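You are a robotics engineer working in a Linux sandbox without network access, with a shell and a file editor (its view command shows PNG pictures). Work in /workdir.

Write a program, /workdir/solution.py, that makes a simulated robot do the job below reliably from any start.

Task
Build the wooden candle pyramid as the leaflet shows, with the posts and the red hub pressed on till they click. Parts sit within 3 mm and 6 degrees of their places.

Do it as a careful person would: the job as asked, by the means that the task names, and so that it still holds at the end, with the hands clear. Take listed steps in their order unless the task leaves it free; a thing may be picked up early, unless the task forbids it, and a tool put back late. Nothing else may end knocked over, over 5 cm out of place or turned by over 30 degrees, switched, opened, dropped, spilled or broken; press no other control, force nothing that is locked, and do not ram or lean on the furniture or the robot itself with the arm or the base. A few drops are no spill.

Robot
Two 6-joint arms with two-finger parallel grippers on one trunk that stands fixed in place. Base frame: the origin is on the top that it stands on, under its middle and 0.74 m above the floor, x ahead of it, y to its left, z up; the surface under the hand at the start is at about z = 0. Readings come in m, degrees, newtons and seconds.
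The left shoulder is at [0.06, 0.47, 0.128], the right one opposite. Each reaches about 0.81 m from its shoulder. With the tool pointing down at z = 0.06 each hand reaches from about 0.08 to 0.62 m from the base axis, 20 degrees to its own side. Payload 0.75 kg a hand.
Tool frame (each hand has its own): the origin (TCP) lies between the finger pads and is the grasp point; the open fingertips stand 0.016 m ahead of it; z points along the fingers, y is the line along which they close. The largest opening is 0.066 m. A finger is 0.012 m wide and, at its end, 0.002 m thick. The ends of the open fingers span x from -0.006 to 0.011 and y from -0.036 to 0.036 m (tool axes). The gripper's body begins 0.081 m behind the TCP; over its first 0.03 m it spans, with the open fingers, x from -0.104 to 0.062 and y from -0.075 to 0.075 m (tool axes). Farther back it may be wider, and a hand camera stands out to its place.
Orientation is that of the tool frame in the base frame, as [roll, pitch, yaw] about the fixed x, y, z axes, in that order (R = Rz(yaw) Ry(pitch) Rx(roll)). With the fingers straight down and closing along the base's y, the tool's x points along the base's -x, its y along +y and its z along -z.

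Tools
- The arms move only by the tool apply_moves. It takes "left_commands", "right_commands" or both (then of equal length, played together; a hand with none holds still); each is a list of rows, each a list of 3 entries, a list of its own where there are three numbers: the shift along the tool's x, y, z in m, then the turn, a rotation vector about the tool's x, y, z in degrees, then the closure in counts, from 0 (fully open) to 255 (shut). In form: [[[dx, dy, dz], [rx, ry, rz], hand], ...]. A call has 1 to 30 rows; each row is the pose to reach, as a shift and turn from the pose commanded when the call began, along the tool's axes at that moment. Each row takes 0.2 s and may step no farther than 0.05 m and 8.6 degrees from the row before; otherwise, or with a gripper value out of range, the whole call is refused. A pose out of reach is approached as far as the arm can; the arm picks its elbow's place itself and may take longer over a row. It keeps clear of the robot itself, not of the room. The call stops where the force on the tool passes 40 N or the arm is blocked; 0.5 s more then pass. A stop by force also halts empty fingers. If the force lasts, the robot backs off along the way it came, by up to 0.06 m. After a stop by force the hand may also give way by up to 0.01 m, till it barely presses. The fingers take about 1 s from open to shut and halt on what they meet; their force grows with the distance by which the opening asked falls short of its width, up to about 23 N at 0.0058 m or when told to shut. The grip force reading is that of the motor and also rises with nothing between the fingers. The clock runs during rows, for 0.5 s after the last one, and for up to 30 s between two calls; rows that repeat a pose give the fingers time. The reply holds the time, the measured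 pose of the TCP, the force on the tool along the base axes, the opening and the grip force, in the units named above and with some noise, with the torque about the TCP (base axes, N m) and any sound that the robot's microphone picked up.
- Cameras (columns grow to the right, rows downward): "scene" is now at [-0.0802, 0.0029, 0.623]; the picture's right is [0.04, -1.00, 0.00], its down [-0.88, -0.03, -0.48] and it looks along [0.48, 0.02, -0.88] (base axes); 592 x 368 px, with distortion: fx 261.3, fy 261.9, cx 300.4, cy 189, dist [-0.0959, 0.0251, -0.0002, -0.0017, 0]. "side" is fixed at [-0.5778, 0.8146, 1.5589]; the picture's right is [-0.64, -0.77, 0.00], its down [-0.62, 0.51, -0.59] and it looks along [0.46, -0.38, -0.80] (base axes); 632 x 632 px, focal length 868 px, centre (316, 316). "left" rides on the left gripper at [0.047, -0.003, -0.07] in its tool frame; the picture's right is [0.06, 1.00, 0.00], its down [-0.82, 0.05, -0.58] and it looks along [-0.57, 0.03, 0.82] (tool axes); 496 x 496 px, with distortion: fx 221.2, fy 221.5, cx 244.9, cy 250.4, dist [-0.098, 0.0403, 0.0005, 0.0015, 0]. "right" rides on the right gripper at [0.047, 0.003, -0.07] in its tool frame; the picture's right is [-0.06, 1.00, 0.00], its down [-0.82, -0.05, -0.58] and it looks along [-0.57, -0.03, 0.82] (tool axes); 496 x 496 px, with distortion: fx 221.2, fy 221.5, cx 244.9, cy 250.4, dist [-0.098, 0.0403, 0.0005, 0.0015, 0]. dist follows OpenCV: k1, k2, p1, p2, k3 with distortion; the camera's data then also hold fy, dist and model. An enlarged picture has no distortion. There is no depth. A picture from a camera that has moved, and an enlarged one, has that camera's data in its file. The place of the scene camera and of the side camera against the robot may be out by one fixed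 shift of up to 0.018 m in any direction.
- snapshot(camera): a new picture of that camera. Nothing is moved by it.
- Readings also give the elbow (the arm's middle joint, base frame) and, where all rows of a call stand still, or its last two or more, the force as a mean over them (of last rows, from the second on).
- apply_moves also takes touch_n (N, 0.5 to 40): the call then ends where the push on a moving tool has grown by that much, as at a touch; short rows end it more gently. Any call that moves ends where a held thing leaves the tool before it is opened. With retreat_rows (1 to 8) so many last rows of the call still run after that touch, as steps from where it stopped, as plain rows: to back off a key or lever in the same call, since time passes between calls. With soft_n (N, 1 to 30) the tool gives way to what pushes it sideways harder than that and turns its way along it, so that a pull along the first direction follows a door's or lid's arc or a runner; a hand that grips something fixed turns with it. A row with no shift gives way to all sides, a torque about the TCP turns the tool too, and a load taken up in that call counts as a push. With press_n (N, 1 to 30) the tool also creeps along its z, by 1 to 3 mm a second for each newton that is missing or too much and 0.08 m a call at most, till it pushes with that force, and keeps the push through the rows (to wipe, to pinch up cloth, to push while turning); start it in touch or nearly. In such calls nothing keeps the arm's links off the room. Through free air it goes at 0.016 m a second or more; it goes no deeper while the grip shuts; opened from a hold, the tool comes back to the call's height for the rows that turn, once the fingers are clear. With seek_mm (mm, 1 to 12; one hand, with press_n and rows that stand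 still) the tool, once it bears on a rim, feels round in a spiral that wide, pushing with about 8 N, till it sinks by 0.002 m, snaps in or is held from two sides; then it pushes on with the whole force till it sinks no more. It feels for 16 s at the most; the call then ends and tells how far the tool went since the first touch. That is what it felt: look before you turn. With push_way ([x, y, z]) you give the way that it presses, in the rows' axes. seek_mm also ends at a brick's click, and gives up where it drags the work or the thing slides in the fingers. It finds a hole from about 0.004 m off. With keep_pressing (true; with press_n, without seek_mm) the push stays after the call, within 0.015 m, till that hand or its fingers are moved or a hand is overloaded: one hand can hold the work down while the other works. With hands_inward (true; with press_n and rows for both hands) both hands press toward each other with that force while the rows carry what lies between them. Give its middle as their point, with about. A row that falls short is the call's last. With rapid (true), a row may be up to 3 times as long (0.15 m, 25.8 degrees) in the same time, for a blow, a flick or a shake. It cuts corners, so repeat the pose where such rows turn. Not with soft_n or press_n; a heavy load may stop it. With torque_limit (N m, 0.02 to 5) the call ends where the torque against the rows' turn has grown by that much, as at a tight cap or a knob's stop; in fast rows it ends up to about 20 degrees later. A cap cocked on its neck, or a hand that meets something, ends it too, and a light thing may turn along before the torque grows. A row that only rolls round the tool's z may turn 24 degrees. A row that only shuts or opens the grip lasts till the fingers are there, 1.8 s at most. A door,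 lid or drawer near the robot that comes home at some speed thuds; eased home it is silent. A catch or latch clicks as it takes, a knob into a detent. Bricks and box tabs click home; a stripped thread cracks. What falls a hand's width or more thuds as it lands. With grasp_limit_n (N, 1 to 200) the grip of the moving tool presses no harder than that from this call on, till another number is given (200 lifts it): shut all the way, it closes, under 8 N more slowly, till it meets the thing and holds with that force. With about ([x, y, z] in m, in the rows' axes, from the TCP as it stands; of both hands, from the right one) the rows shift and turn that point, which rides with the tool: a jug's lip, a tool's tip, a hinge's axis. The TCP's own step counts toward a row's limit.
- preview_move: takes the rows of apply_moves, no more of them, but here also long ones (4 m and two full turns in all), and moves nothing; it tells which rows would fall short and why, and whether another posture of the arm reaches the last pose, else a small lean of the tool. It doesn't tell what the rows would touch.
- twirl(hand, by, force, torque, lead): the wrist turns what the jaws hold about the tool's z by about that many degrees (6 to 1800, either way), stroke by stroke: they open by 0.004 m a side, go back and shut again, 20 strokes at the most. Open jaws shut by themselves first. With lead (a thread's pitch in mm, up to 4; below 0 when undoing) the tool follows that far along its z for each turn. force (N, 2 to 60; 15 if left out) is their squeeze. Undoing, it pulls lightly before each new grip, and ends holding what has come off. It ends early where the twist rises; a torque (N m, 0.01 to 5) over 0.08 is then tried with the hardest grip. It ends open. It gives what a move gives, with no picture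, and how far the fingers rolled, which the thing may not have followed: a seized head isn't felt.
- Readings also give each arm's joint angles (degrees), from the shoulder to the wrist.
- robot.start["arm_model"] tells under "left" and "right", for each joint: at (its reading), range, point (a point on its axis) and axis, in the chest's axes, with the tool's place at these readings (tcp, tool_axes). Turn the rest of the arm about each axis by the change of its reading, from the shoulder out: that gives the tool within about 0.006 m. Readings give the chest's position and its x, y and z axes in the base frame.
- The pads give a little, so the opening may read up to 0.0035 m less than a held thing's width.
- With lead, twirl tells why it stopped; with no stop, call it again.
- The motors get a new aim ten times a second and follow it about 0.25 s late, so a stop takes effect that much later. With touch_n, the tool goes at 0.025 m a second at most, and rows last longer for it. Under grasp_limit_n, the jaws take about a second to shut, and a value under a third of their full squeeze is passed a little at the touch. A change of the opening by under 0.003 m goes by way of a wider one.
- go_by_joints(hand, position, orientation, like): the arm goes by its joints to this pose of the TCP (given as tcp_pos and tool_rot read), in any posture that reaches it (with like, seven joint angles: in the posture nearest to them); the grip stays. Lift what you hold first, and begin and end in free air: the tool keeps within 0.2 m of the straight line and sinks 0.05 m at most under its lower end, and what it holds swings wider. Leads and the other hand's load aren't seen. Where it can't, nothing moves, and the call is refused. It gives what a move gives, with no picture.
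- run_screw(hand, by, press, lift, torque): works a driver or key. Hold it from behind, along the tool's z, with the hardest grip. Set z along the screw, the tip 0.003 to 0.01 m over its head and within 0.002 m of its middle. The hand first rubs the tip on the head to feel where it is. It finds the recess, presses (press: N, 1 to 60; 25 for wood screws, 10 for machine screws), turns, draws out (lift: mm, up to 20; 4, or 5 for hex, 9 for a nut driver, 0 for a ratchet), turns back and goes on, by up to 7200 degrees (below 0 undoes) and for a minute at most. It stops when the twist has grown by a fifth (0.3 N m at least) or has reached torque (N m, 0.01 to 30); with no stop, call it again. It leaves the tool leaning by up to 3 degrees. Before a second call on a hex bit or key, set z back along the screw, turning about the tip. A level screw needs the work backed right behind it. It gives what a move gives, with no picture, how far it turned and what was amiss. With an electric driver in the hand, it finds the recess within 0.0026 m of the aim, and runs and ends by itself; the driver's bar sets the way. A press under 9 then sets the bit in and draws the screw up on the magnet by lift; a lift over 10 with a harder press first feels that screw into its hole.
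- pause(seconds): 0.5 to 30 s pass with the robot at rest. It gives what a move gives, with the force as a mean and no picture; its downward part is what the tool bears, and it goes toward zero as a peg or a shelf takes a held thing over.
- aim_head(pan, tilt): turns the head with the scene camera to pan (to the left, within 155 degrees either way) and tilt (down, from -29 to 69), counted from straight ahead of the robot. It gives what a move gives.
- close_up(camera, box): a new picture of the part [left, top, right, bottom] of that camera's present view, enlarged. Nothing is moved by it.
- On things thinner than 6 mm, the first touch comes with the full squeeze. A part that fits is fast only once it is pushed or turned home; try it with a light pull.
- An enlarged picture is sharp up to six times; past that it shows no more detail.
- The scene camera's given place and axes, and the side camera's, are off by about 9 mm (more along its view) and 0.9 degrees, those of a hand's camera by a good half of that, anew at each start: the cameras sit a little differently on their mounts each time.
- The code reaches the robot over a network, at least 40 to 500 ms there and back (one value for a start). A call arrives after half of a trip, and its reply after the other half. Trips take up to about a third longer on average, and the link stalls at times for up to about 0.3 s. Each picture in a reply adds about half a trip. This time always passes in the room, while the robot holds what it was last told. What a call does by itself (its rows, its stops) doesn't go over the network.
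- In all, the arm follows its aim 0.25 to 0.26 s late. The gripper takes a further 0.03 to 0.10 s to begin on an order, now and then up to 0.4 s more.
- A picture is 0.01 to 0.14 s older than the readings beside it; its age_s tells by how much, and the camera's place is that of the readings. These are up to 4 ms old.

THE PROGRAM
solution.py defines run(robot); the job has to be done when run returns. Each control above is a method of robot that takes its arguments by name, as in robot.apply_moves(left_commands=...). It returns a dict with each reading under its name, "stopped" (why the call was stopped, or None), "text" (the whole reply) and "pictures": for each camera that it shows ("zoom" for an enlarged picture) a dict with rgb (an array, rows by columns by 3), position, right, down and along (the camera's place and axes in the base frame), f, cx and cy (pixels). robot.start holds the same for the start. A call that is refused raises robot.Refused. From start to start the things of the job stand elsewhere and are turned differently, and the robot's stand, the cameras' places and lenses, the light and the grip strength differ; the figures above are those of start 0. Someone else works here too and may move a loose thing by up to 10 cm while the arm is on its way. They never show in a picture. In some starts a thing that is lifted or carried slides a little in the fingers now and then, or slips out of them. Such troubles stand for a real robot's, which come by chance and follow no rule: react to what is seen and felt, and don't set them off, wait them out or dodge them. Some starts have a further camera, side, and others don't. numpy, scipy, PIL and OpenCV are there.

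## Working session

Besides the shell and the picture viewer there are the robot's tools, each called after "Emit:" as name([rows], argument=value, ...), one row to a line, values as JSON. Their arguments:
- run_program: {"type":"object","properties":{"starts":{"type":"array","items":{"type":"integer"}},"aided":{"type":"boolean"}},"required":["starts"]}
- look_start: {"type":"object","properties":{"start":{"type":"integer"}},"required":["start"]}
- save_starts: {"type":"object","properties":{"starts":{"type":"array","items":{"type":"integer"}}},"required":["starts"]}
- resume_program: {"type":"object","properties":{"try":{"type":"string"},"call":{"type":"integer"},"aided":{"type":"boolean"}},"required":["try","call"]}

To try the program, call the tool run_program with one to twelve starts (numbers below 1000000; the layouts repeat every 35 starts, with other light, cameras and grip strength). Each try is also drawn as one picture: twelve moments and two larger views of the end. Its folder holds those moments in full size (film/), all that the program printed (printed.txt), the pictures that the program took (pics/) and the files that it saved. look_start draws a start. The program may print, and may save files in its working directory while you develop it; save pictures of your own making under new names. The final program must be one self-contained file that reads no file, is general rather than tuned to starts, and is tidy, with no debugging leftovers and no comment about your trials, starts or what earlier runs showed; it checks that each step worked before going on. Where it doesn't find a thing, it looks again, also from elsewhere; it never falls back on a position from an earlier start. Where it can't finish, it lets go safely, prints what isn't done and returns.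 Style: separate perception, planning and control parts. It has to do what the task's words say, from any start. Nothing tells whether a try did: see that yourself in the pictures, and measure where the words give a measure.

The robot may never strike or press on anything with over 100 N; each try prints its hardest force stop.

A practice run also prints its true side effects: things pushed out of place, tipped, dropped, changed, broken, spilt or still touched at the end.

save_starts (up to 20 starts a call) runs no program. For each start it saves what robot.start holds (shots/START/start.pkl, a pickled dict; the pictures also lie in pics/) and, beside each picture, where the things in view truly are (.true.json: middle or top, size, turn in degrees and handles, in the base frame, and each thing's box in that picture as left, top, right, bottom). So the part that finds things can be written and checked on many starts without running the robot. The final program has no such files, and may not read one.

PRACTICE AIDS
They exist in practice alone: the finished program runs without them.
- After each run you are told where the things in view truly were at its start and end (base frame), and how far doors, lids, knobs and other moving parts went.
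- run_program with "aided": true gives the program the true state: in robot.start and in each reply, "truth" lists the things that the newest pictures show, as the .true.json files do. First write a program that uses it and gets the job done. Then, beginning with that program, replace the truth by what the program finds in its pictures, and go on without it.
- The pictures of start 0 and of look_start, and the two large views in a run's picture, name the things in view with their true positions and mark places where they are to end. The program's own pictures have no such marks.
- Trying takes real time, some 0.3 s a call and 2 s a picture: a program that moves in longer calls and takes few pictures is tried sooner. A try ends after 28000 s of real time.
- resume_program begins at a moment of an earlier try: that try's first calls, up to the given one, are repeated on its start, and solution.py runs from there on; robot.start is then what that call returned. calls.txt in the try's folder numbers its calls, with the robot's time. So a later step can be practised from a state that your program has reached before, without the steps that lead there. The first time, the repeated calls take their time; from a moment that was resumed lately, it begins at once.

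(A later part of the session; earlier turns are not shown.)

```bash
cd /workdir; cat src/a_geometry.py src/b_solids.py src/c_parts.py
```

```text
"""Builds the wooden candle pyramid. Lengths are in mm and angles in degrees throughout."""
import functools
import itertools

import cv2
import numpy as np
from scipy import ndimage
from scipy.spatial import ConvexHull
from scipy.spatial.transform import Rotation

# ======================================================================================
# Geometry
# ======================================================================================

X, Y, Z = np.eye(3)


def rot(vector):
    """Rotation matrix of a rotation vector."""
    return cv2.Rodrigues(np.radians(np.asarray(vector, float)))[0]


def rotvec(matrix):
    return Rotation.from_matrix(matrix[:3, :3]).as_rotvec(degrees=True)


def pose(turn=None, place=(0, 0, 0)):
    result = np.eye(4)
    if turn is not None:
        result[:3, :3] = turn
    result[:3, 3] = place
    return result


def shift(x=0.0, y=0.0, z=0.0):
    return pose(None, (x, y, z))


def spin(angle):
    return pose(rot(Z * angle))


def moved(frame, by):
    return pose(frame[:3, :3], frame[:3, 3] + by)


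def inverse(frame):
    return pose(frame[:3, :3].T, -frame[:3, :3].T @ frame[:3, 3])


def carry(frame, points):
    return np.asarray(points, float) @ frame[:3, :3].T + frame[:3, 3]


def nudge(frame, step):
    """The frame shifted (step[:3]) and turned (step[3:]) in its own axes."""
    return frame @ pose(rot(step[3:]), step[:3])


def difference(frame, other):
    """The step that nudges frame onto other."""
    between = inverse(frame) @ other
    return np.r_[between[:3, 3], rotvec(between)]


def norm(vector):
    return float(np.linalg.norm(vector))


def unit(vector):
    return vector / np.maximum(np.linalg.norm(vector, axis=-1, keepdims=True), 1e-12)


def wrap(angle, period=360.0):
    return (angle + period / 2) % period - period / 2


def bearing(vector):
    return float(np.degrees(np.arctan2(vector[1], vector[0])))


def heading(angle):
    return rot(Z * angle) @ X


def angle_between(first, second):
    return float(np.degrees(np.arccos(np.clip(unit(first) @ unit(second), -1, 1))))


def turn_between(first, second):
    """The shortest rotation that takes one direction to another."""
    return rot(unit(np.cross(first, second)) * angle_between(first, second))


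def tilt_of(frame):
    return angle_between(frame[:3, 2], Z)


def yaw_of(frame):
    return bearing(turn_between(frame[:3, 2], Z) @ frame[:3, 0])


def grid(*axes):
    return np.stack(np.meshgrid(*axes, indexing='ij'), -1).reshape(-1, len(axes)).astype(float)


def skew(vector):
    return np.array([[0, -vector[2], vector[1]], [vector[2], 0, -vector[0]], [-vector[1], vector[0], 0]])


def adjoint(frame):
    """Maps a step in this frame's axes to the same motion as a step of its parent."""
    result = np.zeros((6, 6))
    result[:3, :3] = result[3:, 3:] = frame[:3, :3]
    result[:3, 3:] = np.radians(skew(frame[:3, 3]) @ frame[:3, :3])
    return result


# ======================================================================================
# Solids: what a thing looks like from a given place
# ======================================================================================

TABLE, WOOD, RED, WHITE, BLACK, BRASS, STEEL, HOLE, BROWN, GRIPPER = range(10)


class Solid:
    """A rigid shape of turned pieces and convex blocks, each surface with a material."""

    def __init__(self):
        self.bands = np.zeros((0, 7))
        self.blocks = []
        self.lines = np.zeros((0, 2, 3))
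        self._bounds = None

    def turned(self, profile, material, at=(0, 0)):
        """Adds a piece turned about a vertical axis; a profile point is (r, z[, new material])."""
        for first, second in zip(profile, profile[1:]):
            material = first[2] if len(first) > 2 else material
            self.bands = np.vstack([self.bands, [*at, *first[:2], *second[:2], material]])
        return self

    def block(self, corners, material):
        corners = np.asarray(corners, float)
        hull = ConvexHull(corners)
        self.blocks.append((np.unique(hull.equations.round(5), axis=0), material, corners))
        for face, others in enumerate(hull.neighbors):
            for k, other in enumerate(others):
                if other > face and hull.equations[face, :3] @ hull.equations[other, :3] < 0.9995:
                    self.lines = np.vstack([self.lines, [corners[np.delete(hull.simplices[face], k)]]])
        return self

    def slab(self, outline, low, high, material, frame=np.eye(4)):
        return self.block(carry(frame, [(*point, z) for point in outline for z in (low, high)]), material)

    def box(self, xs, ys, zs, material, frame=np.eye(4)):
        return self.block(carry(frame, list(itertools.product(xs, ys, zs))), material)

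    def corners(self):
        """Points whose hull holds the solid."""
        ring = np.array([heading(angle) for angle in range(0, 360, 30)])
        rings = [ring * r + (x, y, z) for x, y, r0, z0, r1, z1, _ in self.bands for r, z in ((r0, z0), (r1, z1))]
        return np.vstack(rings + [corners for _, _, corners in self.blocks])

    def bounds(self):
        """Middle and radius of a ball that holds the solid."""
        if self._bounds is None:
            points = self.corners()
            middle = (points.min(0) + points.max(0)) / 2
            self._bounds = middle, np.linalg.norm(points - middle, axis=1).max() + 1
        return self._bounds

    def cloud(self, spacing):
        """Points all over the surface."""
        points = [corners for _, _, corners in self.blocks]
        for start, end in self.lines:
            points.append(np.linspace(start, end, int(norm(end - start) / spacing) + 2)[1:-1])
        for planes, _, corners in self.blocks:
            inner = grid(*(np.arange(low + spacing / 2, high, spacing) for low, high in zip(corners.min(0), corners.max(0))))
            depth = inner @ planes[:, :3].T + planes[:, 3]
            skin = inner - planes[depth.argmax(1), :3] * depth.max(1)[:, None]
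            points.append(skin[(depth.max(1) < 0) & (depth.max(1) > -spacing)])
        for x, y, r0, z0, r1, z1, _ in self.bands:
            for r, z in np.linspace((r0, z0), (r1, z1), int(np.hypot(r1 - r0, z1 - z0) / spacing) + 2)[1:]:
                angle = np.linspace(0, 2 * np.pi, int(2 * np.pi * r / spacing) + 4, endpoint=False)
                points.append(np.c_[x + r * np.cos(angle), y + r * np.sin(angle), np.full_like(angle, z)])
        return np.vstack(points)

    def distance(self, points):
        """How far at least each point lies outside the solid."""
        result = np.full(len(points), np.inf)
        if len(self.bands):
            x, y, r0, z0, r1, z1, _ = self.bands[self.bands[:, 3] != self.bands[:, 5]].T
            out = np.hypot(points[:, :1] - x, points[:, 1:2] - y) - np.maximum(r0, r1)
            up = np.abs(points[:, 2:] - (z0 + z1) / 2) - np.abs(z1 - z0) / 2
            result = (np.hypot(out.clip(0), up.clip(0)) + np.maximum(out, up).clip(None, 0)).min(1, initial=np.inf)
        for planes, _, _ in self.blocks:
            result = np.minimum(result, (points @ planes[:, :3].T + planes[:, 3]).max(1))
        return result

    def cast(self, origin, rays):
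        """Distance, material and normal of the first surface on each ray."""
        count = len(rays)
        far, material, normal = np.full(count, np.inf), np.full(count, TABLE), np.zeros((count, 3))
        with np.errstate(all='ignore'):
            if len(self.bands):
                far, material, normal = self._cast_bands(origin, rays)
            for planes, stuff, _ in self.blocks:
                slope = rays @ planes[:, :3].T
                reach = -(planes[:, :3] @ origin + planes[:, 3]) / slope
                entering = np.where(slope < 0, reach, -np.inf)
                face, enter = entering.argmax(1), entering.max(1)
                hit = (enter < np.where(slope >= 0, reach, np.inf).min(1)) & (enter > 0) & (enter < far)
                far[hit], material[hit], normal[hit] = enter[hit], stuff, planes[face[hit], :3]
        return far, material, normal

    def _cast_bands(self, origin, rays):
        x, y, r0, z0, r1, z1, stuff = self.bands.T
        flat = np.abs(z1 - z0) < 1e-6
        ox, oy, oz = origin[0] - x, origin[1] - y, origin[2] - z0
        dx, dy, dz = rays[:, :1], rays[:, 1:2], rays[:, 2:]
        taper = np.where(flat, 0, (r1 - r0) / (z1 - z0))
        radius = r0 + taper * oz
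        a = dx * dx + dy * dy - (taper * dz) ** 2
        b = ox * dx + oy * dy - radius * taper * dz
        root = np.sqrt(b * b - a * (ox * ox + oy * oy - radius ** 2))
        level = -oz / dz
        off = np.hypot(ox + level * dx, oy + level * dy)
        best = np.where(flat & (level > 0) & ((off - r0) * (off - r1) <= 0), level, np.inf)
        for reach in ((-b - root) / a, (-b + root) / a):
            height = oz + reach * dz
            hit = ~flat & (reach > 0) & (height * (height - z1 + z0) <= 0) & (reach < best)
            best = np.where(hit, reach, best)
        band = best.argmin(1)
        far = best[np.arange(len(rays)), band]
        spot = origin + rays * np.where(np.isfinite(far), far, 0)[:, None]
        outward = unit(spot[:, :2] - self.bands[band, :2])
        normal = unit(np.c_[outward * (z1 - z0)[band, None], (r0 - r1)[band]])
        return far, np.where(np.isfinite(far), stuff[band], TABLE).astype(int), normal

    def contours(self, eye, spacing):
        """Points and directions of all lines that may show as edges from the eye."""
        points, tangents, lines, rings = [], [], list(self.lines), set()
        for x, y, r0, z0, r1, z1, _ in self.bands:
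            rings.update([(x, y, r0, z0), (x, y, r1, z1)])
            away = np.hypot(eye[0] - x, eye[1] - y)
            if abs(z1 - z0) > 1e-6:
                cosine = (r0 + (r1 - r0) * (eye[2] - z0) / (z1 - z0)) / max(away, 1e-6)
                for side in (-1, 1) if abs(cosine) < 1 else ():
                    angle = np.arctan2(eye[1] - y, eye[0] - x) + side * np.arccos(cosine)
                    c, s = np.cos(angle), np.sin(angle)
                    lines.append(np.array([[x + r0 * c, y + r0 * s, z0], [x + r1 * c, y + r1 * s, z1]]))
        for x, y, r, z in rings:
            if r > 0:
                angle = np.linspace(0, 2 * np.pi, max(8, int(2 * np.pi * r / spacing)), endpoint=False)
                c, s = np.cos(angle), np.sin(angle)
                points.append(np.c_[x + r * c, y + r * s, np.full_like(c, z)])
                tangents.append(np.c_[-s, c, 0 * c])
        for start, end in lines:
            count = int(norm(end - start) / spacing + 0.6)
            if count:
                points.append(start + np.outer((np.arange(count) + 0.5) / count, end - start))
                tangents.append(np.tile(unit(end - start), (count, 1)))
        return np.vstack(points), np.vstack(tangents)


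# ======================================================================================
# The kit. Each part's origin lies in the face on which it rests once it is fitted.
# ======================================================================================

PLATE_TOP, WASHER_TOP, CUP_FLOOR, DISC_TOP, POST_SHOULDER, BAR_TOP, HUB_TOP = 16, 19, 19, 8, 105, 12, 16
POST_SPAN, CUP_SPAN, PEG_RING, SLOT_RING = 74, 82, 34, 21
PEG_BEARINGS = (-90, 30, 150)
BLADE_TWIST = 28.5
FINGER_TIP = 16


def make_base():
    solid = Solid().turned([(103, 0), (104.8, 1.3), (104.8, 8.4), (103.5, 10.2), (101.6, 10.3, RED),
                            (102.15, 11), (100.6, 12.1, WOOD), (100.3, 14.8), (99.2, 16),
                            (13.75, 16, BRASS), (13.75, 19), (2.93, 19), (2.93, 30), (1.95, 31), (0, 31)], WOOD)
    for side in (-1, 1):
        solid.turned([(3.95, 16), (3.95, 27), (2.75, 28.2), (0, 28.2)], WOOD, (side * POST_SPAN, 0))
        solid.turned([(13.2, 16), (16.8, 18.15), (8.9, 18.3), (8.9, 29.2), (0, 29.2)], BRASS, (0, side * CUP_SPAN))
    return solid


def make_turntable():
    solid = Solid().turned([(0, 0), (49.4, 0), (50, 0.6), (50, 3.1, RED), (50.3, 4), (50, 4.95, WHITE), (50, 7.1),
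                            (49.4, 8), (10.3, 8, WOOD), (10.3, 12), (6, 20.5), (7, 26), (7, 78), (3, 86.1, STEEL),
                            (2.95, 150.6), (1.6, 152), (0, 152)], WHITE)
    for angle in PEG_BEARINGS:
        solid.turned([(2.4, 8), (2.4, 14.8), (1.7, 15.8), (0, 15.8)], BRASS, heading(angle)[:2] * PEG_RING)
    return solid


def make_snowman():
    return Solid().turned([(0, 0), (10.3, 0), (11.5, 2.9), (11.5, 14.5), (10.75, 19), (9.6, 22), (7.1, 24.6, RED),
                           (7.85, 26.2), (6.85, 28.1), (6.2, 28.1, WHITE), (7.85, 31.5), (7.8, 34.5), (7, 37.5),
                           (5.9, 39, BLACK), (9, 39), (9, 40.5), (5.75, 40.5), (6.1, 50), (0, 50)], WHITE)


def make_post():
    return Solid().turned([(0, 0), (11, 0), (11, 14), (6.5, 19), (8.95, 24), (9, 28, RED), (9.75, 29), (9, 30, WOOD),
                           (9.05, 33.5), (6.5, 50), (6.5, 74), (8.95, 82), (8.95, 87, RED), (9.75, 88),
                           (8.95, 89, WOOD), (8.95, 105), (3.95, 105), (3.95, 119.8), (2.85, 121), (0, 121)], WOOD)


def make_candle():
    return Solid().turned([(0, 0), (6.35, 0), (7, 0.9), (7, 47), (2, 55), (0, 55)], RED)


def make_crossbar():
    solid = Solid().box((-90, 90), (-11, 11), (0, 12), RED)
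    for x, radius in ((-POST_SPAN, 4.4), (0, 3.7), (POST_SPAN, 4.4)):
        solid.turned([(radius, 12.02), (0, 12.02)], HOLE, (x, 0))
    return solid


def make_hub():
    solid = Solid().turned([(0, 0), (30, 0), (30, 16), (7.4, 16, BRASS), (7.4, 31.7), (3, 35), (4.5, 39),
                            (1.1, 44), (0, 44)], RED)
    for angle in range(0, 360, 60):
        solid.box((17.55, 24.45), (-2.45, 2.45), (15.95, 16.02), HOLE, spin(angle))
    return solid


def make_vane():
    solid = Solid().box((-5.9, 36), (-4.3, 4.3), (0, 10.2), WOOD).box((-3.1, 3.1), (-2.1, 2.1), (-12, 0), WOOD)
    blade = shift(z=5) @ pose(rot(X * BLADE_TWIST))
    edge = [(28.2, 9), (78, 20.5), (83, 19.8), (95, 13), (96.7, 9.7)]
    solid.slab(edge + [(x, -y) for x, y in edge], -1.2, 1.2, WOOD, blade)
    middle = np.array([74.5, 0])
    for angle in range(0, 360, 72):
        rim = [middle + heading(angle + turn)[:2] * r for turn, r in ((-36, 3.85), (0, 9.3), (36, 3.85))]
        solid.slab([middle] + rim, 1.2, 1.25, RED, blade)
    return solid


def make_rack():
    solid = Solid().box((-18, 18), (-155, 155), (0, 14), BROWN)
    for y in range(-125, 126, 50):
        solid.box((-3.5, 3.5), (y - 2.5, y + 2.5), (13.95, 14.02), HOLE)
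    return solid


def make_leaflet():
    """The card leans back; its origin is the middle of its front edge."""
    return Solid().slab([(0, 0), (195, 0), (150, 272)], -212, 212, WHITE, pose(rot(X * 90)))


@functools.lru_cache(64)
def make_fingers(gap, knuckles=True):
    """The two fingers in the tool's frame."""
    solid = Solid()
    tip = [(x, y, FINGER_TIP) for x in (-3, 7) for y in (0, 1.7)]
    root = [(-19.6, 4.6, -30), (-19.6, 22.4, -30), (16, 5.5, -30), (16, 22.4, -30)]
    knuckle = list(itertools.product((-27, 26), (4, 27), (-31, -81)))
    for side in (-1, 1):
        for corners in (tip + root, knuckle)[:1 + knuckles]:
            solid.block((np.array(corners) + Y * gap / 2) * (1, side, 1), GRIPPER)
    return solid


def make_palm():
    """The gripper's rail, motor and two cameras, in the tool's frame."""
    solid = Solid().box((-22, 22), (-75, 75), (-114, -81), GRIPPER).box((-30, 24), (-21, 21), (-165, -110), GRIPPER)
    housing = [(-58, -118), (-97, -98), (-114, -124), (-74, -148), (-24, -140), (-24, -120)]
    return solid.box((22, 62), (-11, 11), (-98, -69), GRIPPER).slab(housing, -23, 23, GRIPPER, pose(rot(X * 90)))


def make_links():
    """The arm's links, each in the frame of the joint that moves it."""
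    links = ([((-45, 45), (-52, 52), (-55, 25))],
             [((-22, 22), (-52, 52), (-20, 50)), ((-17, 17), (-17, 17), (50, 290)), ((-20, 82), (-50, 50), (268, 322))],
             [((-20, 20), (-50, 50), (-20, 45)), ((-17, 17), (-17, 17), (45, 200))],
             [((-24, 28), (-32, 32), (-100, 16))],
             [((-45, 20), (-24, 24), (-20, 45))])
    return [functools.reduce(lambda solid, box: solid.box(*box, GRIPPER), boxes, Solid()) for boxes in links]


def make_stand():
    """The fixed parts of the robot: the arms' feet and the head's mast."""
    solid = Solid().turned([(48, 0), (48, 60), (28, 60), (28, 125), (0, 125)], GRIPPER)
    solid.box((-24, 24), (-24, 24), (0, 520), GRIPPER, pose(rot(Y * -19.5), (0, 0, 110)))
    for y in (-470, 470):
        solid.turned([(106, 0), (106, 14), (70, 14), (70, 78), (0, 78)], GRIPPER, (60, y))
        solid.box((-130, 0), (y - 50, y + 50), (0, 50), GRIPPER)
    return solid


class Kind:
    """A sort of thing. It looks the same after a turn by its period; a period of 0 means it is round."""

    def __init__(self, name, solid, period):
        self.name, self.solid, self.period = name, solid, period
        self.cloud = solid.cloud(8)


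BASE, RACK, LEAFLET = Kind('base', make_base(), 180), Kind('rack', make_rack(), 180), Kind('leaflet', make_leaflet(), 360)
TURNTABLE = Kind('turntable', make_turntable(), 120)
SNOWMAN = Kind('snowman', make_snowman(), 0)
POST = Kind('post', make_post(), 0)
CANDLE = Kind('candle', make_candle(), 0)
CROSSBAR = Kind('crossbar', make_crossbar(), 180)
HUB = Kind('hub', make_hub(), 60)
VANE = Kind('vane', make_vane(), 360)
PALM, LINKS, STAND = make_palm(), make_links(), make_stand()
```

```bash
cd /workdir; cat src/d_vision.py src/e_arm.py
```

```text
# ======================================================================================
# Perception: pictures, and fitting a solid's outline to them
# ======================================================================================

def ramp(value, width):
    return 0.5 + 0.5 * np.tanh(value / (2 * width))


class Palette:
    """One camera's colour cast, taken from the green of the table."""

    def __init__(self, rgb):
        self.cast = np.array([-0.17, -0.2], np.float32)
        for _ in range(3):
            red, blue, light = self.tones(rgb[::3, ::3])
            green = (red < 0.09) & (np.abs(blue) < 0.14) & (light > 3.8)
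            if green.mean() > 0.03:
                self.cast += [np.median(red[green]), np.median(blue[green])]

    def tones(self, rgb):
        logs = np.log(rgb.astype(np.float32) + 6)
        return logs[..., 0] - logs[..., 1] - self.cast[0], logs[..., 2] - logs[..., 1] - self.cast[1], logs.max(-1)

    def likeness(self, rgb):
        """For each material, how much each pixel looks like it (0 to 1)."""
        red, blue, light = self.tones(cv2.GaussianBlur(rgb, (0, 0), 0.6))
        glare = ramp(light - 5.5, 0.02)
        grey = ramp(red - 0.1, 0.02) * ramp(0.38 - red, 0.03) * ramp(blue + 0.07, 0.03)
        dark = ramp(4.1 - light, 0.1)
        looks = np.empty((10,) + red.shape, np.float32)
        looks[TABLE] = ramp(0.12 - red, 0.02) * ramp(blue + 0.25, 0.04) * (1 - glare)
        looks[WOOD] = (ramp(red - 0.23 + 0.15 * glare, 0.03) * ramp(0.72 - red, 0.04)
                       * ramp(0.02 - blue, 0.03) * ramp(blue + 0.62, 0.05))
        looks[RED] = ramp(red - 0.63, 0.05) * ramp(blue + 0.25, 0.05)
        looks[WHITE] = np.maximum(grey, glare * ramp(blue + 0.07, 0.03)) * ramp(light - 4.2, 0.1)
        looks[BLACK] = looks[GRIPPER] = ramp(4.35 - light, 0.1) * ramp(0.5 - red, 0.05) * ramp(red - 0.07, 0.03)
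        looks[BRASS] = ramp(red - 0.05, 0.05) * ramp(-0.5 - blue + 0.3 * glare, 0.06)
        looks[STEEL] = ramp(red - 0.04, 0.03) * ramp(0.4 - red, 0.03) * ramp(blue + 0.15, 0.04)
        looks[HOLE] = np.maximum(dark, 0.4 * looks[RED])
        looks[BROWN] = ramp(red - 0.36, 0.03) * ramp(0.72 - red, 0.04) * ramp(blue + 0.16, 0.03)
        return looks


class View:
    """An undistorted picture. Points are given in the camera's frame."""

    def __init__(self, picture, palette):
        self.focal, self.centre = picture['f'], np.array([picture['cx'], picture['cy']])
        self.rgb = picture['rgb']
        if 'dist' in picture:
            lens = np.array([[self.focal, 0, self.centre[0]], [0, picture['fy'], self.centre[1]], [0, 0, 1]])
            plain = np.array([[self.focal, 0, self.centre[0]], [0, self.focal, self.centre[1]], [0, 0, 1]])
            self.rgb = cv2.undistort(self.rgb, lens, np.array(picture['dist']), None, plain)
        self.size = np.array(self.rgb.shape[1::-1])
        self.colour = cv2.cvtColor(self.rgb.astype(np.float32) / 255, cv2.COLOR_RGB2Lab)
        self.looks = palette.likeness(self.rgb)

    def project(self, points):
        return points[..., :2] / np.maximum(points[..., 2:], 1e-3) * self.focal + self.centre

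    def rays(self, pixels):
        return unit(np.c_[(pixels - self.centre) / self.focal, np.ones(len(pixels))])

    def holds(self, pixels, margin=3):
        return ((pixels >= margin) & (pixels < self.size - 1 - margin)).all(-1)

    def like(self, material, pixels):
        column, row = np.moveaxis(np.clip(np.rint(pixels), 0, self.size - 1).astype(int), -1, 0)
        return self.looks[material, row, column]


def cast_all(bodies, rays):
    """Distance, material, normal and index of the first of the (solid, frame) pairs on each ray."""
    count = len(rays)
    far, material, normal, which = np.full(count, np.inf), np.full(count, TABLE), np.zeros((count, 3)), np.full(count, -1)
    for index, (solid, frame) in enumerate(bodies):
        middle, radius = solid.bounds()
        middle = carry(frame, middle)
        near = np.flatnonzero(middle @ middle - np.maximum(rays @ middle, 0) ** 2 < radius ** 2)
        if len(near):
            reach, stuff, facing = solid.cast(inverse(frame)[:3, 3], rays[near] @ frame[:3, :3])
            first = reach < far[near]
            near = near[first]
            far[near], material[near], normal[near], which[near] = reach[first], stuff[first], facing[first], index
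    return far, material, normal, which


class Outline:
    """Points on the visible edges of a solid in one view, with the material on either side."""

    def __init__(self, view, solid, frame, others=(), count=260):
        self.view = view
        eye = inverse(frame)[:3, 3]
        scale = norm(carry(frame, solid.bounds()[0])) / view.focal
        points, tangents = solid.contours(eye, max(2.5 * scale, solid.bounds()[1] / 45))
        keep = view.holds(view.project(carry(frame, points)))
        points, tangents = points[keep], tangents[keep]
        keep = solid.cast(eye, unit(points - eye))[0] > np.linalg.norm(points - eye, axis=1) - 0.6
        points, tangents = points[keep], tangents[keep]
        seen = carry(frame, points)
        pixels = view.project(seen)
        along = unit(view.project(carry(frame, points + 0.1 * tangents)) - pixels)
        normals = np.c_[-along[:, 1], along[:, 0]]
        bodies = [(solid, frame), *others]
        back, front = (cast_all(bodies, view.rays(pixels + side * normals)) for side in (-0.8, 0.8))
        distance = np.linalg.norm(seen, axis=1)
        hidden = np.zeros(len(points), bool)
        for side in (-3, 3) if len(others) else ():
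            far, material = cast_all(others, view.rays(pixels + side * normals))[:2]
            hidden |= (far < distance - 1.5) | ((material == GRIPPER) & (far < distance + 12))
        with np.errstate(invalid='ignore'):
            step = np.abs(back[0] - front[0]) > 5
        crease = (back[2] * front[2]).sum(1) < 0.45
        shows = (back[1] != front[1]) | ((step | crease) & (back[1] != GRIPPER))
        keep = np.flatnonzero(shows & ~hidden & ((back[3] == 0) | (front[3] == 0)))
        keep = keep[np.linspace(0, len(keep) - 1, min(count, len(keep))).astype(int)]
        self.points, self.pixels, self.normals = points[keep], pixels[keep], normals[keep]
        self.sides = np.c_[back[1][keep], front[1][keep]]
        self.own = np.c_[back[3][keep] == 0, front[3][keep] == 0]
        self.plain = self.sides[:, 0] == self.sides[:, 1]
        self.frame, self.scale = frame, scale

    def search(self, reach, choices=4):
        """Finds the likeliest picture edges across each point."""
        view, steps = self.view, np.arange(-reach - 3, reach + 4)
        line = self.pixels[:, None] + self.normals[:, None] * steps[:, None]
        along = np.c_[self.normals[:, 1], -self.normals[:, 0]][:, None]
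        colour = sum(cv2.remap(view.colour, (line + along * aside).astype(np.float32), None, cv2.INTER_LINEAR,
                               borderMode=cv2.BORDER_REPLICATE) for aside in (-1.5, 0, 1.5)) / 3
        slope = np.linalg.norm((colour[:, 2:] - colour[:, :-2]) * (0.6, 1, 1), axis=2)
        before, peak, after = slope[:, 1:-3], slope[:, 2:-2], slope[:, 3:-1]
        offset = steps[3:-3] + np.clip(0.5 * (before - after) / np.minimum(before - 2 * peak + after, -1e-6), -0.5, 0.5)
        score = ((peak >= before) & (peak > after) & (peak > 1.2)) * peak / (peak + 4)
        length = 2 * reach + 1
        for side, starts in enumerate(((0, 1, 2), (4, 5, 6))):
            mine, theirs = (view.like(self.sides[:, k, None], line) for k in (side, 1 - side))
            near = np.max([mine[:, k:k + length] for k in starts], axis=0)
            alien = 1 - np.min([theirs[:, k:k + length] for k in starts], axis=0)
            score = score * np.where(self.own[:, side, None], 0.1 + 0.9 * near, 0.15 + 0.85 * np.maximum(near, 0.6 * alien))
        lighter = colour[:, 5:-1, 0] - colour[:, 1:-5, 0]
        gloomy = np.isin(self.sides, (HOLE, BLACK, GRIPPER)).astype(int)
        score = score * np.where(lighter * (gloomy[:, :1] - gloomy[:, 1:]) < 0, 0.2, 1)
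        score = score * np.where(self.plain, 0.5, 1)[:, None]
        best = np.argsort(-score / (1 + (offset / reach) ** 2), axis=1)[:, :choices]
        self.offsets, self.scores = np.take_along_axis(offset, best, 1), np.take_along_axis(score, best, 1)
        return self

    def agreement(self):
        return float((self.scores / (1 + (self.offsets / 2.5) ** 2)).max(1).mean()) if len(self.points) else 0.0

    def misses(self, frame, blur):
        """Each point's distance from its best edge, that edge's score, and how a step moves the point."""
        seen = carry(frame, self.points)
        gaps = self.offsets - ((self.view.project(seen) - self.pixels) * self.normals).sum(1)[:, None]
        best = (self.scores / (1 + (gaps / blur) ** 2)).argmax(1)[:, None]
        gain = self.view.focal / seen[:, 2:]
        push = (gain * np.c_[self.normals, -(self.normals * seen[:, :2]).sum(1) / seen[:, 2]]) @ frame[:3, :3]
        return (np.take_along_axis(gaps, best, 1)[:, 0], np.take_along_axis(self.scores, best, 1)[:, 0],
                np.c_[push, np.radians(np.cross(self.points, push))])

    def scan(self, offsets, width):
        """How well the colours on both sides of the outline agree with each shift (camera frame)."""
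        use = np.flatnonzero(~self.plain)
        use = use[::max(1, len(use) // 70)]
        if len(use) < 6:
            return np.zeros(len(offsets))
        pixels = self.view.project(carry(self.frame, self.points[use]) + offsets[:, None])
        agree = 1
        for side, sign in enumerate((-1, 1)):
            probe = pixels + sign * width * self.normals[use]
            mine, theirs = (self.view.like(self.sides[use, k], probe) for k in (side, 1 - side))
            agree = agree * np.where(self.own[use, side], mine, np.maximum(mine, 0.6 * (1 - theirs)))
        return (agree * self.view.holds(pixels)).mean(1)


class Fit:
    """A solid's frame in the camera, refined on its edges from a start and a Gaussian prior."""

    ROUNDS = ((12, (8, 5, 3)), (6, (3, 2, 1.5)), (3, (1.2, 0.9, 0.9)))

    def __init__(self, sights, prior, spread, start=None, rounds=ROUNDS):
        self.frame = prior if start is None else start
        self.support, self.count, self.surprise = 0.0, 0, 0.0
        stiffness = np.linalg.inv(spread)
        for reach, blurs in rounds:
            outlines = [Outline(view, solid, self.frame, others) for view, solid, others in sights]
            self.outlines = outlines = [line.search(reach) for line in outlines if len(line.points) >= 8]
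            if not outlines:
                self.support = 0.0
                return
            for blur in blurs:
                gap, score, slopes = map(np.concatenate, zip(*(line.misses(self.frame, blur) for line in outlines)))
                weight = score / (1 + (gap / blur) ** 2) ** 2 * min(1, 30 / len(gap))
                self.information, pull = slopes.T @ (slopes * weight[:, None]), slopes.T @ (weight * gap)
                step = np.linalg.solve(self.information + stiffness, pull + stiffness @ difference(self.frame, prior))
                self.frame, self.pull = nudge(self.frame, step), pull - self.information @ step
        worth = np.where(np.concatenate([line.plain for line in outlines]), 0.3, 1)
        found = np.minimum(score / worth.clip(0.5) / 0.35, 1) / (1 + (gap / 1.3) ** 4)
        self.support, self.count = float(found @ worth / worth.sum()), float(worth.sum())
        step = difference(prior, self.frame)
        self.surprise = float(np.sqrt(step @ stiffness @ step))

    def merit(self):
        return self.support * self.count / (self.count + 10) - 0.002 * self.surprise ** 2

    def trusted(self):
        return self.support > 0.5 and self.count >= 14 and self.surprise < 7


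# ======================================================================================
# The arms' kinematics
# ======================================================================================

SIDES = {'left': 1, 'right': -1}
ELBOW = np.array([59.55, 0, 300])
FOREARM, WRIST_TO_TCP = 300, 199.8
JOINT_AXES = (Z, Y, Y, Z, Y, Z)
JOINT_RANGE = np.array([(-170, 170), (-100, 68), (16, 170), (-170, 170), (-100, 122), (-170, 170)])


class Kinematics:
    """One arm. Its joints turn about z, y, y, z, y, z; with all at zero it points straight up."""

    def __init__(self, side):
        self.shoulder = np.array([60, 470 * side, 128.0])
        self.links = (self.shoulder, 0 * Z, ELBOW, FOREARM * Z, 0 * Z, 0 * Z)

    def frames(self, joints):
        """The frame after each joint, and last the tool's."""
        frames = [np.eye(4)]
        for link, axis, angle in zip(self.links, JOINT_AXES, joints):
            frames.append(frames[-1] @ pose(rot(axis * angle), link))
        return frames[1:] + [frames[-1] @ shift(z=WRIST_TO_TCP)]

    def forward(self, joints):
        return self.frames(joints)[-1]

    def jacobian(self, joints):
        """The tool's step, in its own axes, for a degree of each joint."""
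        *frames, tool = self.frames(joints)
        axes = np.array([frame[:3, :3] @ axis for frame, axis in zip(frames, JOINT_AXES)])
        levers = tool[:3, 3] - np.array([frame[:3, 3] for frame in frames])
        return np.c_[np.radians(np.cross(axes, levers)) @ tool[:3, :3], axes @ tool[:3, :3]].T

    def solve(self, tool):
        """The joints for a tool pose, elbow up and wrist bent down; None if it is too far."""
        wrist = tool[:3, 3] - WRIST_TO_TCP * tool[:3, 2] - self.shoulder
        out, upper = np.hypot(wrist[0], wrist[1]), norm(ELBOW)
        cosine = (out ** 2 + wrist[2] ** 2 - upper ** 2 - FOREARM ** 2) / (2 * upper * FOREARM)
        if abs(cosine) > 1:
            return None
        bend, offset = np.arccos(cosine), np.arctan2(ELBOW[0], ELBOW[2])
        lean = np.arctan2(out, wrist[2]) - np.arctan2(FOREARM * np.sin(bend), upper + FOREARM * cosine)
        swing, lean, bend = bearing(wrist), np.degrees(lean - offset), np.degrees(bend + offset)
        rest = (rot(Z * swing) @ rot(Y * (lean + bend))).T @ tool[:3, :3]
        return np.array([swing, lean, bend, bearing(rest[:, 2]), np.degrees(np.arccos(np.clip(rest[2, 2], -1, 1))),
                         bearing((-rest[2, 0], rest[2, 1]))])


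def aimed(yaw, pitch=0.0, roll=0.0):
    """A tool orientation: fingers down, leaning by pitch toward yaw, with the camera behind them."""
    return rot(Z * yaw) @ rot(Y * (180 - pitch)) @ rot(X * roll)
```

```bash
cd /workdir; cat src/f_belief.py src/g_eyes.py src/h_space.py
```

```text
# ======================================================================================
# Perception: one joint belief about where the hands, the cameras and the things are
# ======================================================================================

class Body:
    """Anything with a pose. Its uncertain frame follows a known link from its parent."""

    def __init__(self, belief, kind=None):
        self.belief, self.kind = belief, kind
        self.parent, self.link, self.frame, self.slack = None, np.eye(4), np.eye(4), None
        self.slot = belief.enrol(self)

    def world(self):
        local = self.link @ self.frame
        return local if self.parent is None else self.parent.world() @ local

    def slopes(self):
        """The step, in its own axes, that each unknown of the belief gives this body."""
        result = np.zeros((6, len(self.belief.spread)))
        if self.parent is not None:
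            result = adjoint(inverse(self.link @ self.frame)) @ self.parent.slopes()
        result[:, self.slot] += np.eye(6)
        return result

    def correct(self, step):
        self.frame = nudge(self.frame, step)

    def put(self, parent, frame, doubt, about=None):
        """Forgets what was known and sets the body anew."""
        self.parent, self.frame = parent, frame
        self.belief.spread[self.slot, :] = self.belief.spread[:, self.slot] = 0
        self.loosen(doubt, about)
        return self

    def loosen(self, doubt, about=None):
        """Adds doubt: shifts and turns in the frame `about`, by default the parent's axes at the body."""
        about = shift(*self.frame[:3, 3]) if about is None else about
        steps = adjoint(inverse(self.frame) @ about) * doubt
        self.belief.spread[self.slot, self.slot] += steps @ steps.T

    def fade(self, keep, doubt):
        """Lets a passing error die away and a new one of the same size take its place."""
        self.frame = nudge(np.eye(4), keep * difference(np.eye(4), self.frame))
        self.belief.spread[self.slot, :] *= keep
        self.belief.spread[:, self.slot] *= keep
        self.belief.spread[self.slot, self.slot] += (1 - keep ** 2) * np.diag(np.square(doubt))


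class Linkage(Body):
    """An arm's end. Its unknowns are the offsets of the joints from their readings."""

    def __init__(self, belief, kinematics):
        super().__init__(belief)
        self.kinematics, self.joints, self.offsets = kinematics, np.zeros(6), np.zeros(6)
        belief.spread[self.slot, self.slot] = np.diag(np.square([0.8, 0.6, 0.8, 2.5, 1.5, 2.5]))

    def world(self):
        return self.kinematics.forward(self.joints + self.offsets)

    def slopes(self):
        result = np.zeros((6, len(self.belief.spread)))
        result[:, self.slot] = self.kinematics.jacobian(self.joints + self.offsets)
        return result

    def correct(self, step):
        self.offsets = self.offsets + step


class Belief:
    """A Kalman filter with six unknowns for each body."""

    MODEL_ERROR = np.diag(np.square([0.12, 0.12, 0.12, 0.12, 0.12, 0.12]))

    def __init__(self):
        self.bodies, self.spread = [], np.zeros((0, 0))

    def enrol(self, body):
        self.bodies.append(body)
        self.spread = np.pad(self.spread, (0, 6))
        return slice(len(self.spread) - 6, len(self.spread))

    def between(self, viewer, body):
        """The body's frame in the viewer's, its covariance, and its slopes."""
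        frame = inverse(viewer.world()) @ body.world()
        slopes = body.slopes() - adjoint(inverse(frame)) @ viewer.slopes()
        return frame, slopes @ self.spread @ slopes.T, slopes

    def learn(self, viewer, body, fit):
        frame, spread, slopes = self.between(viewer, body)
        temper = np.linalg.inv(np.eye(6) + fit.information @ self.MODEL_ERROR)
        information = temper @ fit.information
        pull = temper @ fit.pull + information @ difference(frame, fit.frame)
        gain = self.spread @ slopes.T @ np.linalg.inv(np.eye(6) + information @ spread)
        for other, step in zip(self.bodies, (gain @ pull).reshape(-1, 6)):
            other.correct(step)
        self.spread = self.spread - gain @ information @ slopes @ self.spread
        self.spread = (self.spread + self.spread.T) / 2


# ======================================================================================
# Perception: taking pictures and measuring known things in them
# ======================================================================================

def camera_frame(picture):
    left, _, right = np.linalg.svd(np.c_[picture['right'], picture['down'], picture['along']])
    return pose(left @ right, 1000 * np.array(picture['position']))


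class Camera(Body):
    def __init__(self, belief, name, picture):
        super().__init__(belief)
        self.name, self.palette = name, Palette(picture['rgb'])
        self.size = np.array(picture['rgb'].shape[1::-1])
        self.lens = np.array([[picture['f'], 0, picture['cx']], [0, picture.get('fy', picture['f']), picture['cy']], [0, 0, 1]])
        self.distortion = np.array(picture.get('dist', np.zeros(5)), float)

    def box_round(self, points, margin, zoom=6):
        """The part of the picture, in its proportions, that shows these points of the world."""
        seen = carry(inverse(self.world()), points)
        seen = np.c_[np.clip(seen[:, :2] / seen[:, 2:].clip(10), -1.3, 1.3), np.ones(len(seen))]
        pixels = cv2.projectPoints(seen, np.zeros(3), np.zeros(3), self.lens, self.distortion)[0][:, 0]
        low, high = np.clip(pixels.min(0) - margin, 0, self.size), np.clip(pixels.max(0) + margin, 0, self.size)
        size = self.size * np.clip(((high - low) / self.size).max(), min(1 / zoom, 1), 1)
        corner = np.clip((low + high - size) / 2, 0, self.size - size)
        return [int(value) for value in (*corner, *(corner + size))]


class Eyes:
    """Measures things with the cameras and corrects the belief."""

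    FINEST = 0.2

    def __init__(self, rig, things):
        self.rig, self.belief, self.things = rig, rig.belief, things

    def take(self, camera, box):
        picture = self.rig.call('close_up', camera=camera.name, box=box)['pictures']['zoom']
        if camera.name in self.rig.hands:
            self.rig.hands[camera.name].follow(camera_frame(picture) @ inverse(camera.link))
        else:
            camera.link = camera_frame(picture)
        return View(picture, camera.palette)

    def frame(self, camera, bodies, slack=0):
        """A close-up of these things, with room for the doubt about them."""
        points = np.vstack([carry(body.world(), body.kind.cloud) for body in bodies])
        zoom = 6
        for body in bodies:
            frame, spread, _ = self.belief.between(camera, body)
            scale = norm(carry(frame, body.kind.solid.bounds()[0])) / camera.lens[0, 0]
            slack = max(slack, 2.5 * np.sqrt(np.diag(spread)[:3].max()) / scale)
            zoom = min(zoom, scale / self.FINEST)
        return self.take(camera, camera.box_round(points, 8 + slack, zoom))

    def others(self, camera, body=None):
        """All else that may show or hide something, in the camera's frame."""
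        shapes = [(thing.kind.solid, thing.world()) for thing in self.things if thing is not body]
        for hand in self.rig.hands.values():
            shapes += hand.shapes()[:1] if hand.camera is camera else hand.shapes()
        eye = inverse(camera.world())
        return [(solid, eye @ frame) for solid, frame in shapes + [(STAND, np.eye(4))]]

    def fit(self, camera, view, body, turning=False):
        prior, spread, _ = self.belief.between(camera, body)
        spread = spread + Belief.MODEL_ERROR
        sight = (view, body.kind.solid, self.others(camera, body))
        best = Fit([sight], prior, spread)
        start = best_shift(sight, prior, spread)
        if norm(start[:3, 3] - best.frame[:3, 3]) > 1.5:
            best = max(best, Fit([sight], prior, spread, start), key=Fit.merit)
        if turning:
            starts = [best.frame @ spin(angle) for angle in np.arange(0, body.kind.period, 7.5) - body.kind.period / 2]
            start = max(starts, key=lambda start: Outline(*sight[:2], start, sight[2]).search(4).agreement())
            best = Fit([sight], prior @ spin(difference(prior, start)[5]), spread, start, Fit.ROUNDS[1:])
        return best

    def measure(self, camera, view, body, turning=False):
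        """Fits the thing near where it is believed to be, or may have slid; tells whether it was there."""
        fit = self.fit(camera, view, body, turning)
        if fit.support < 0.72 and body.slack is not None:
            firm = self.belief.spread.copy()
            body.loosen(*body.slack)
            loose = self.fit(camera, view, body, turning)
            if loose.trusted() and loose.support > fit.support + 0.1:
                fit = loose
            else:
                self.belief.spread = firm
        if not fit.trusted():
            return False
        if turning:
            body.frame = body.frame @ spin(difference(self.belief.between(camera, body)[0], fit.frame)[5])
        self.belief.learn(camera, body, fit)
        return True

    def look(self, camera, *bodies):
        view = self.frame(camera, bodies)
        return [self.measure(camera, view, body) for body in bodies]

    def find_mount(self, hand):
        """Finds where the camera sits on the hand from the fingers, seen at two openings."""
        sights = []
        for gap in (26, 56):
            hand.set_gap(gap)
            view = self.take(hand.camera, [int(side) for side in hand.camera.size.take([0, 1, 0, 1]) * (0.22, 0.2, 0.78, 0.76)])
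            sights.append((view, make_fingers(hand.gap, False), ()))
        prior = start = inverse(hand.camera.link)
        for reach, step, width in ((18, 2, 6), (2, 0.5, 3)):
            offsets = grid(*[np.arange(-reach, reach + step, step)] * 3)
            scores = sum(Outline(view, solid, start).scan(offsets, width) for view, solid, _ in sights)
            start = moved(start, offsets[scores.argmax()])
        fit = Fit(sights, prior, np.diag(np.square([7, 7, 7, 0.6, 0.6, 0.6])), start)
        if fit.support > 0.45:
            hand.camera.put(hand, prior @ inverse(fit.frame), (0.15, 0.15, 0.2, 0.1, 0.1, 0.1))
        return fit.support > 0.45


def best_shift(sight, frame, spread):
    """The frame, shifted within its doubt to where the colours along the outline agree best."""
    view, solid, others = sight
    outline = Outline(view, solid, frame, others)
    sizes, axes = np.linalg.eigh(frame[:3, :3] @ spread[:3, :3] @ frame[:3, :3].T)
    middle, radius = solid.bounds()
    middle = carry(frame, middle)
    across = np.maximum(np.linalg.norm(np.cross(axes.T, unit(middle)), axis=1), radius / norm(middle))
    stride = max(1.5 * outline.scale, (np.sqrt(sizes.clip(0)) * across).max() / 6)
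    counts = (3 * np.sqrt(sizes.clip(0)) * across / stride).astype(int)
    offsets = grid(*(np.arange(-count, count + 1) for count in counts)) * (stride / across) @ axes.T
    return moved(frame, offsets[outline.scan(offsets, max(2, stride / outline.scale)).argmax()])


# ======================================================================================
# Planning: free space, and routes through it
# ======================================================================================

PALM_CLOUD = PALM.cloud(10)
LINK_CLOUDS = [link.cloud(22) for link in LINKS]
LINK_CLOUDS[1] = LINK_CLOUDS[1][LINK_CLOUDS[1][:, 2] > 45]


@functools.lru_cache(32)
def hand_cloud(gap):
    """Points on the gripper, and the room that each should keep."""
    tips, whole = make_fingers(gap, False).cloud(4), make_fingers(gap).cloud(9)
    points = np.vstack([tips, whole[whole[:, 2] < -30.5], PALM_CLOUD])
    return points, np.interp(points[:, 2], (-90, -30, 10), (7, 4, 1))


class Space:
    """What one arm must keep clear of, with its fingers at a gap and perhaps a load in them."""

    def __init__(self, kinematics, shapes, walls, gap, load=np.zeros((0, 3))):
        self.kinematics, self.walls = kinematics, walls
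        points, margins = hand_cloud(round(gap))
        self.tool_points = np.vstack([points, load])
        self.margins = np.r_[margins, np.ones(len(load)), np.full(sum(map(len, LINK_CLOUDS[1:])), 12)]
        self.shapes = [(solid, inverse(frame), carry(frame, solid.bounds()[0])) for solid, frame in shapes]

    def room(self, joints, enough=25):
        """The least spare room of the arm in this posture; below 0 it does not fit."""
        if joints is None or (joints < JOINT_RANGE[:, 0]).any() or (joints > JOINT_RANGE[:, 1]).any():
            return -np.inf
        frames = self.kinematics.frames(joints)
        tool = carry(frames[-1], self.tool_points)
        points = np.vstack([tool] + [carry(frame, cloud) for frame, cloud in zip(frames[1:], LINK_CLOUDS[1:])])
        free = np.minimum(points[:, 2], np.minimum(self.walls[0] - points[:, 0], points[:, 1] - self.walls[1]))
        least = min(enough, (free - self.margins).min())
        own = [(solid, inverse(frame), carry(frame, solid.bounds()[0])) for solid, frame in zip(LINKS[:3], frames)]
        squares = (points ** 2).sum(1)
        for shapes, count in ((self.shapes, len(points)), (own, len(tool))):
            for solid, inward, middle in shapes:
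                reach = solid.bounds()[1] + max(least, 0) + 12
                near = np.flatnonzero(squares[:count] - 2 * points[:count] @ middle + middle @ middle < reach ** 2)
                if len(near):
                    least = min(least, (solid.distance(carry(inward, points[near])) - self.margins[near]).min())
        return least

    def room_at(self, *tools, enough=25):
        """The least room at these tool poses."""
        for tool in tools:
            enough = self.room(self.kinematics.solve(tool), enough)
            if enough < 0:
                break
        return enough

    def room_along(self, tool, way, enough=25):
        """The least room on a straight way from this pose."""
        return self.room_at(*(moved(tool, way * share) for share in np.linspace(0, 1, int(norm(way) / 12) + 2)), enough=enough)

    def route(self, start, goal, margin=14):
        """Postures from start to goal, joined by straight lines of the joints; None if there are none."""
        ends = [(self.kinematics.forward(joints)[:3, 3], self.room(joints)) for joints in (start, goal)]

        def clear(first, second):
            count = int(joint_travel(second - first) / 14) + 2
            for share in np.arange(1, count) * 0.618034 % 1:
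                joints = first + (second - first) * share
                place = self.kinematics.forward(joints)[:3, 3]
                need = min(margin, *(min(room, 8) - 1 + 0.1 * norm(place - end) for end, room in ends))
                if self.room(joints, need) < need:
                    return False
            return True

        if clear(start, goal):
            return [goal]
        leaving = [via for via in self.detours(start, goal) if self.room(via) >= margin and clear(start, via)][:12]
        arriving = [via for via in self.detours(goal, start) if self.room(via) >= margin and clear(via, goal)][:12]
        ways = [[first, second, goal] for first in [start] + leaving for second in [goal] + arriving]
        for way in sorted(ways[1:], key=lambda way: sum(map(joint_travel, np.diff([start] + way, axis=0)))):
            if clear(*way[:2]):
                return [joints for joints in way[:2] if joints is not start and joints is not goal] + [goal]
        return None

    def detours(self, joints, other):
        """Postures above and behind this one, and on the way to the other."""
        tool = self.kinematics.forward(joints)
        inward = -heading(joints[0])
        ways = [Z * 40, Z * 90, Z * 150, Z * 50 + inward * 50, Z * 100 + inward * 100, Z * 90 - inward * 90, -60 * tool[:3, 2]]
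        vias = [self.kinematics.solve(moved(tool, way)) for way in ways]
        for lean, bend in ((0, 70), (-12, 85), (10, 45), (-10, 55)):
            vias += [np.array([joints[0], lean, bend, 0, 70, twist]) for twist in (joints[5], other[5])]
        return [via for via in vias if via is not None]


def joint_travel(change):
    """Roughly how far the gripper's points move for this change of the joints."""
    return norm(change * (9, 9, 6, 3.5, 3.5, 2))
```

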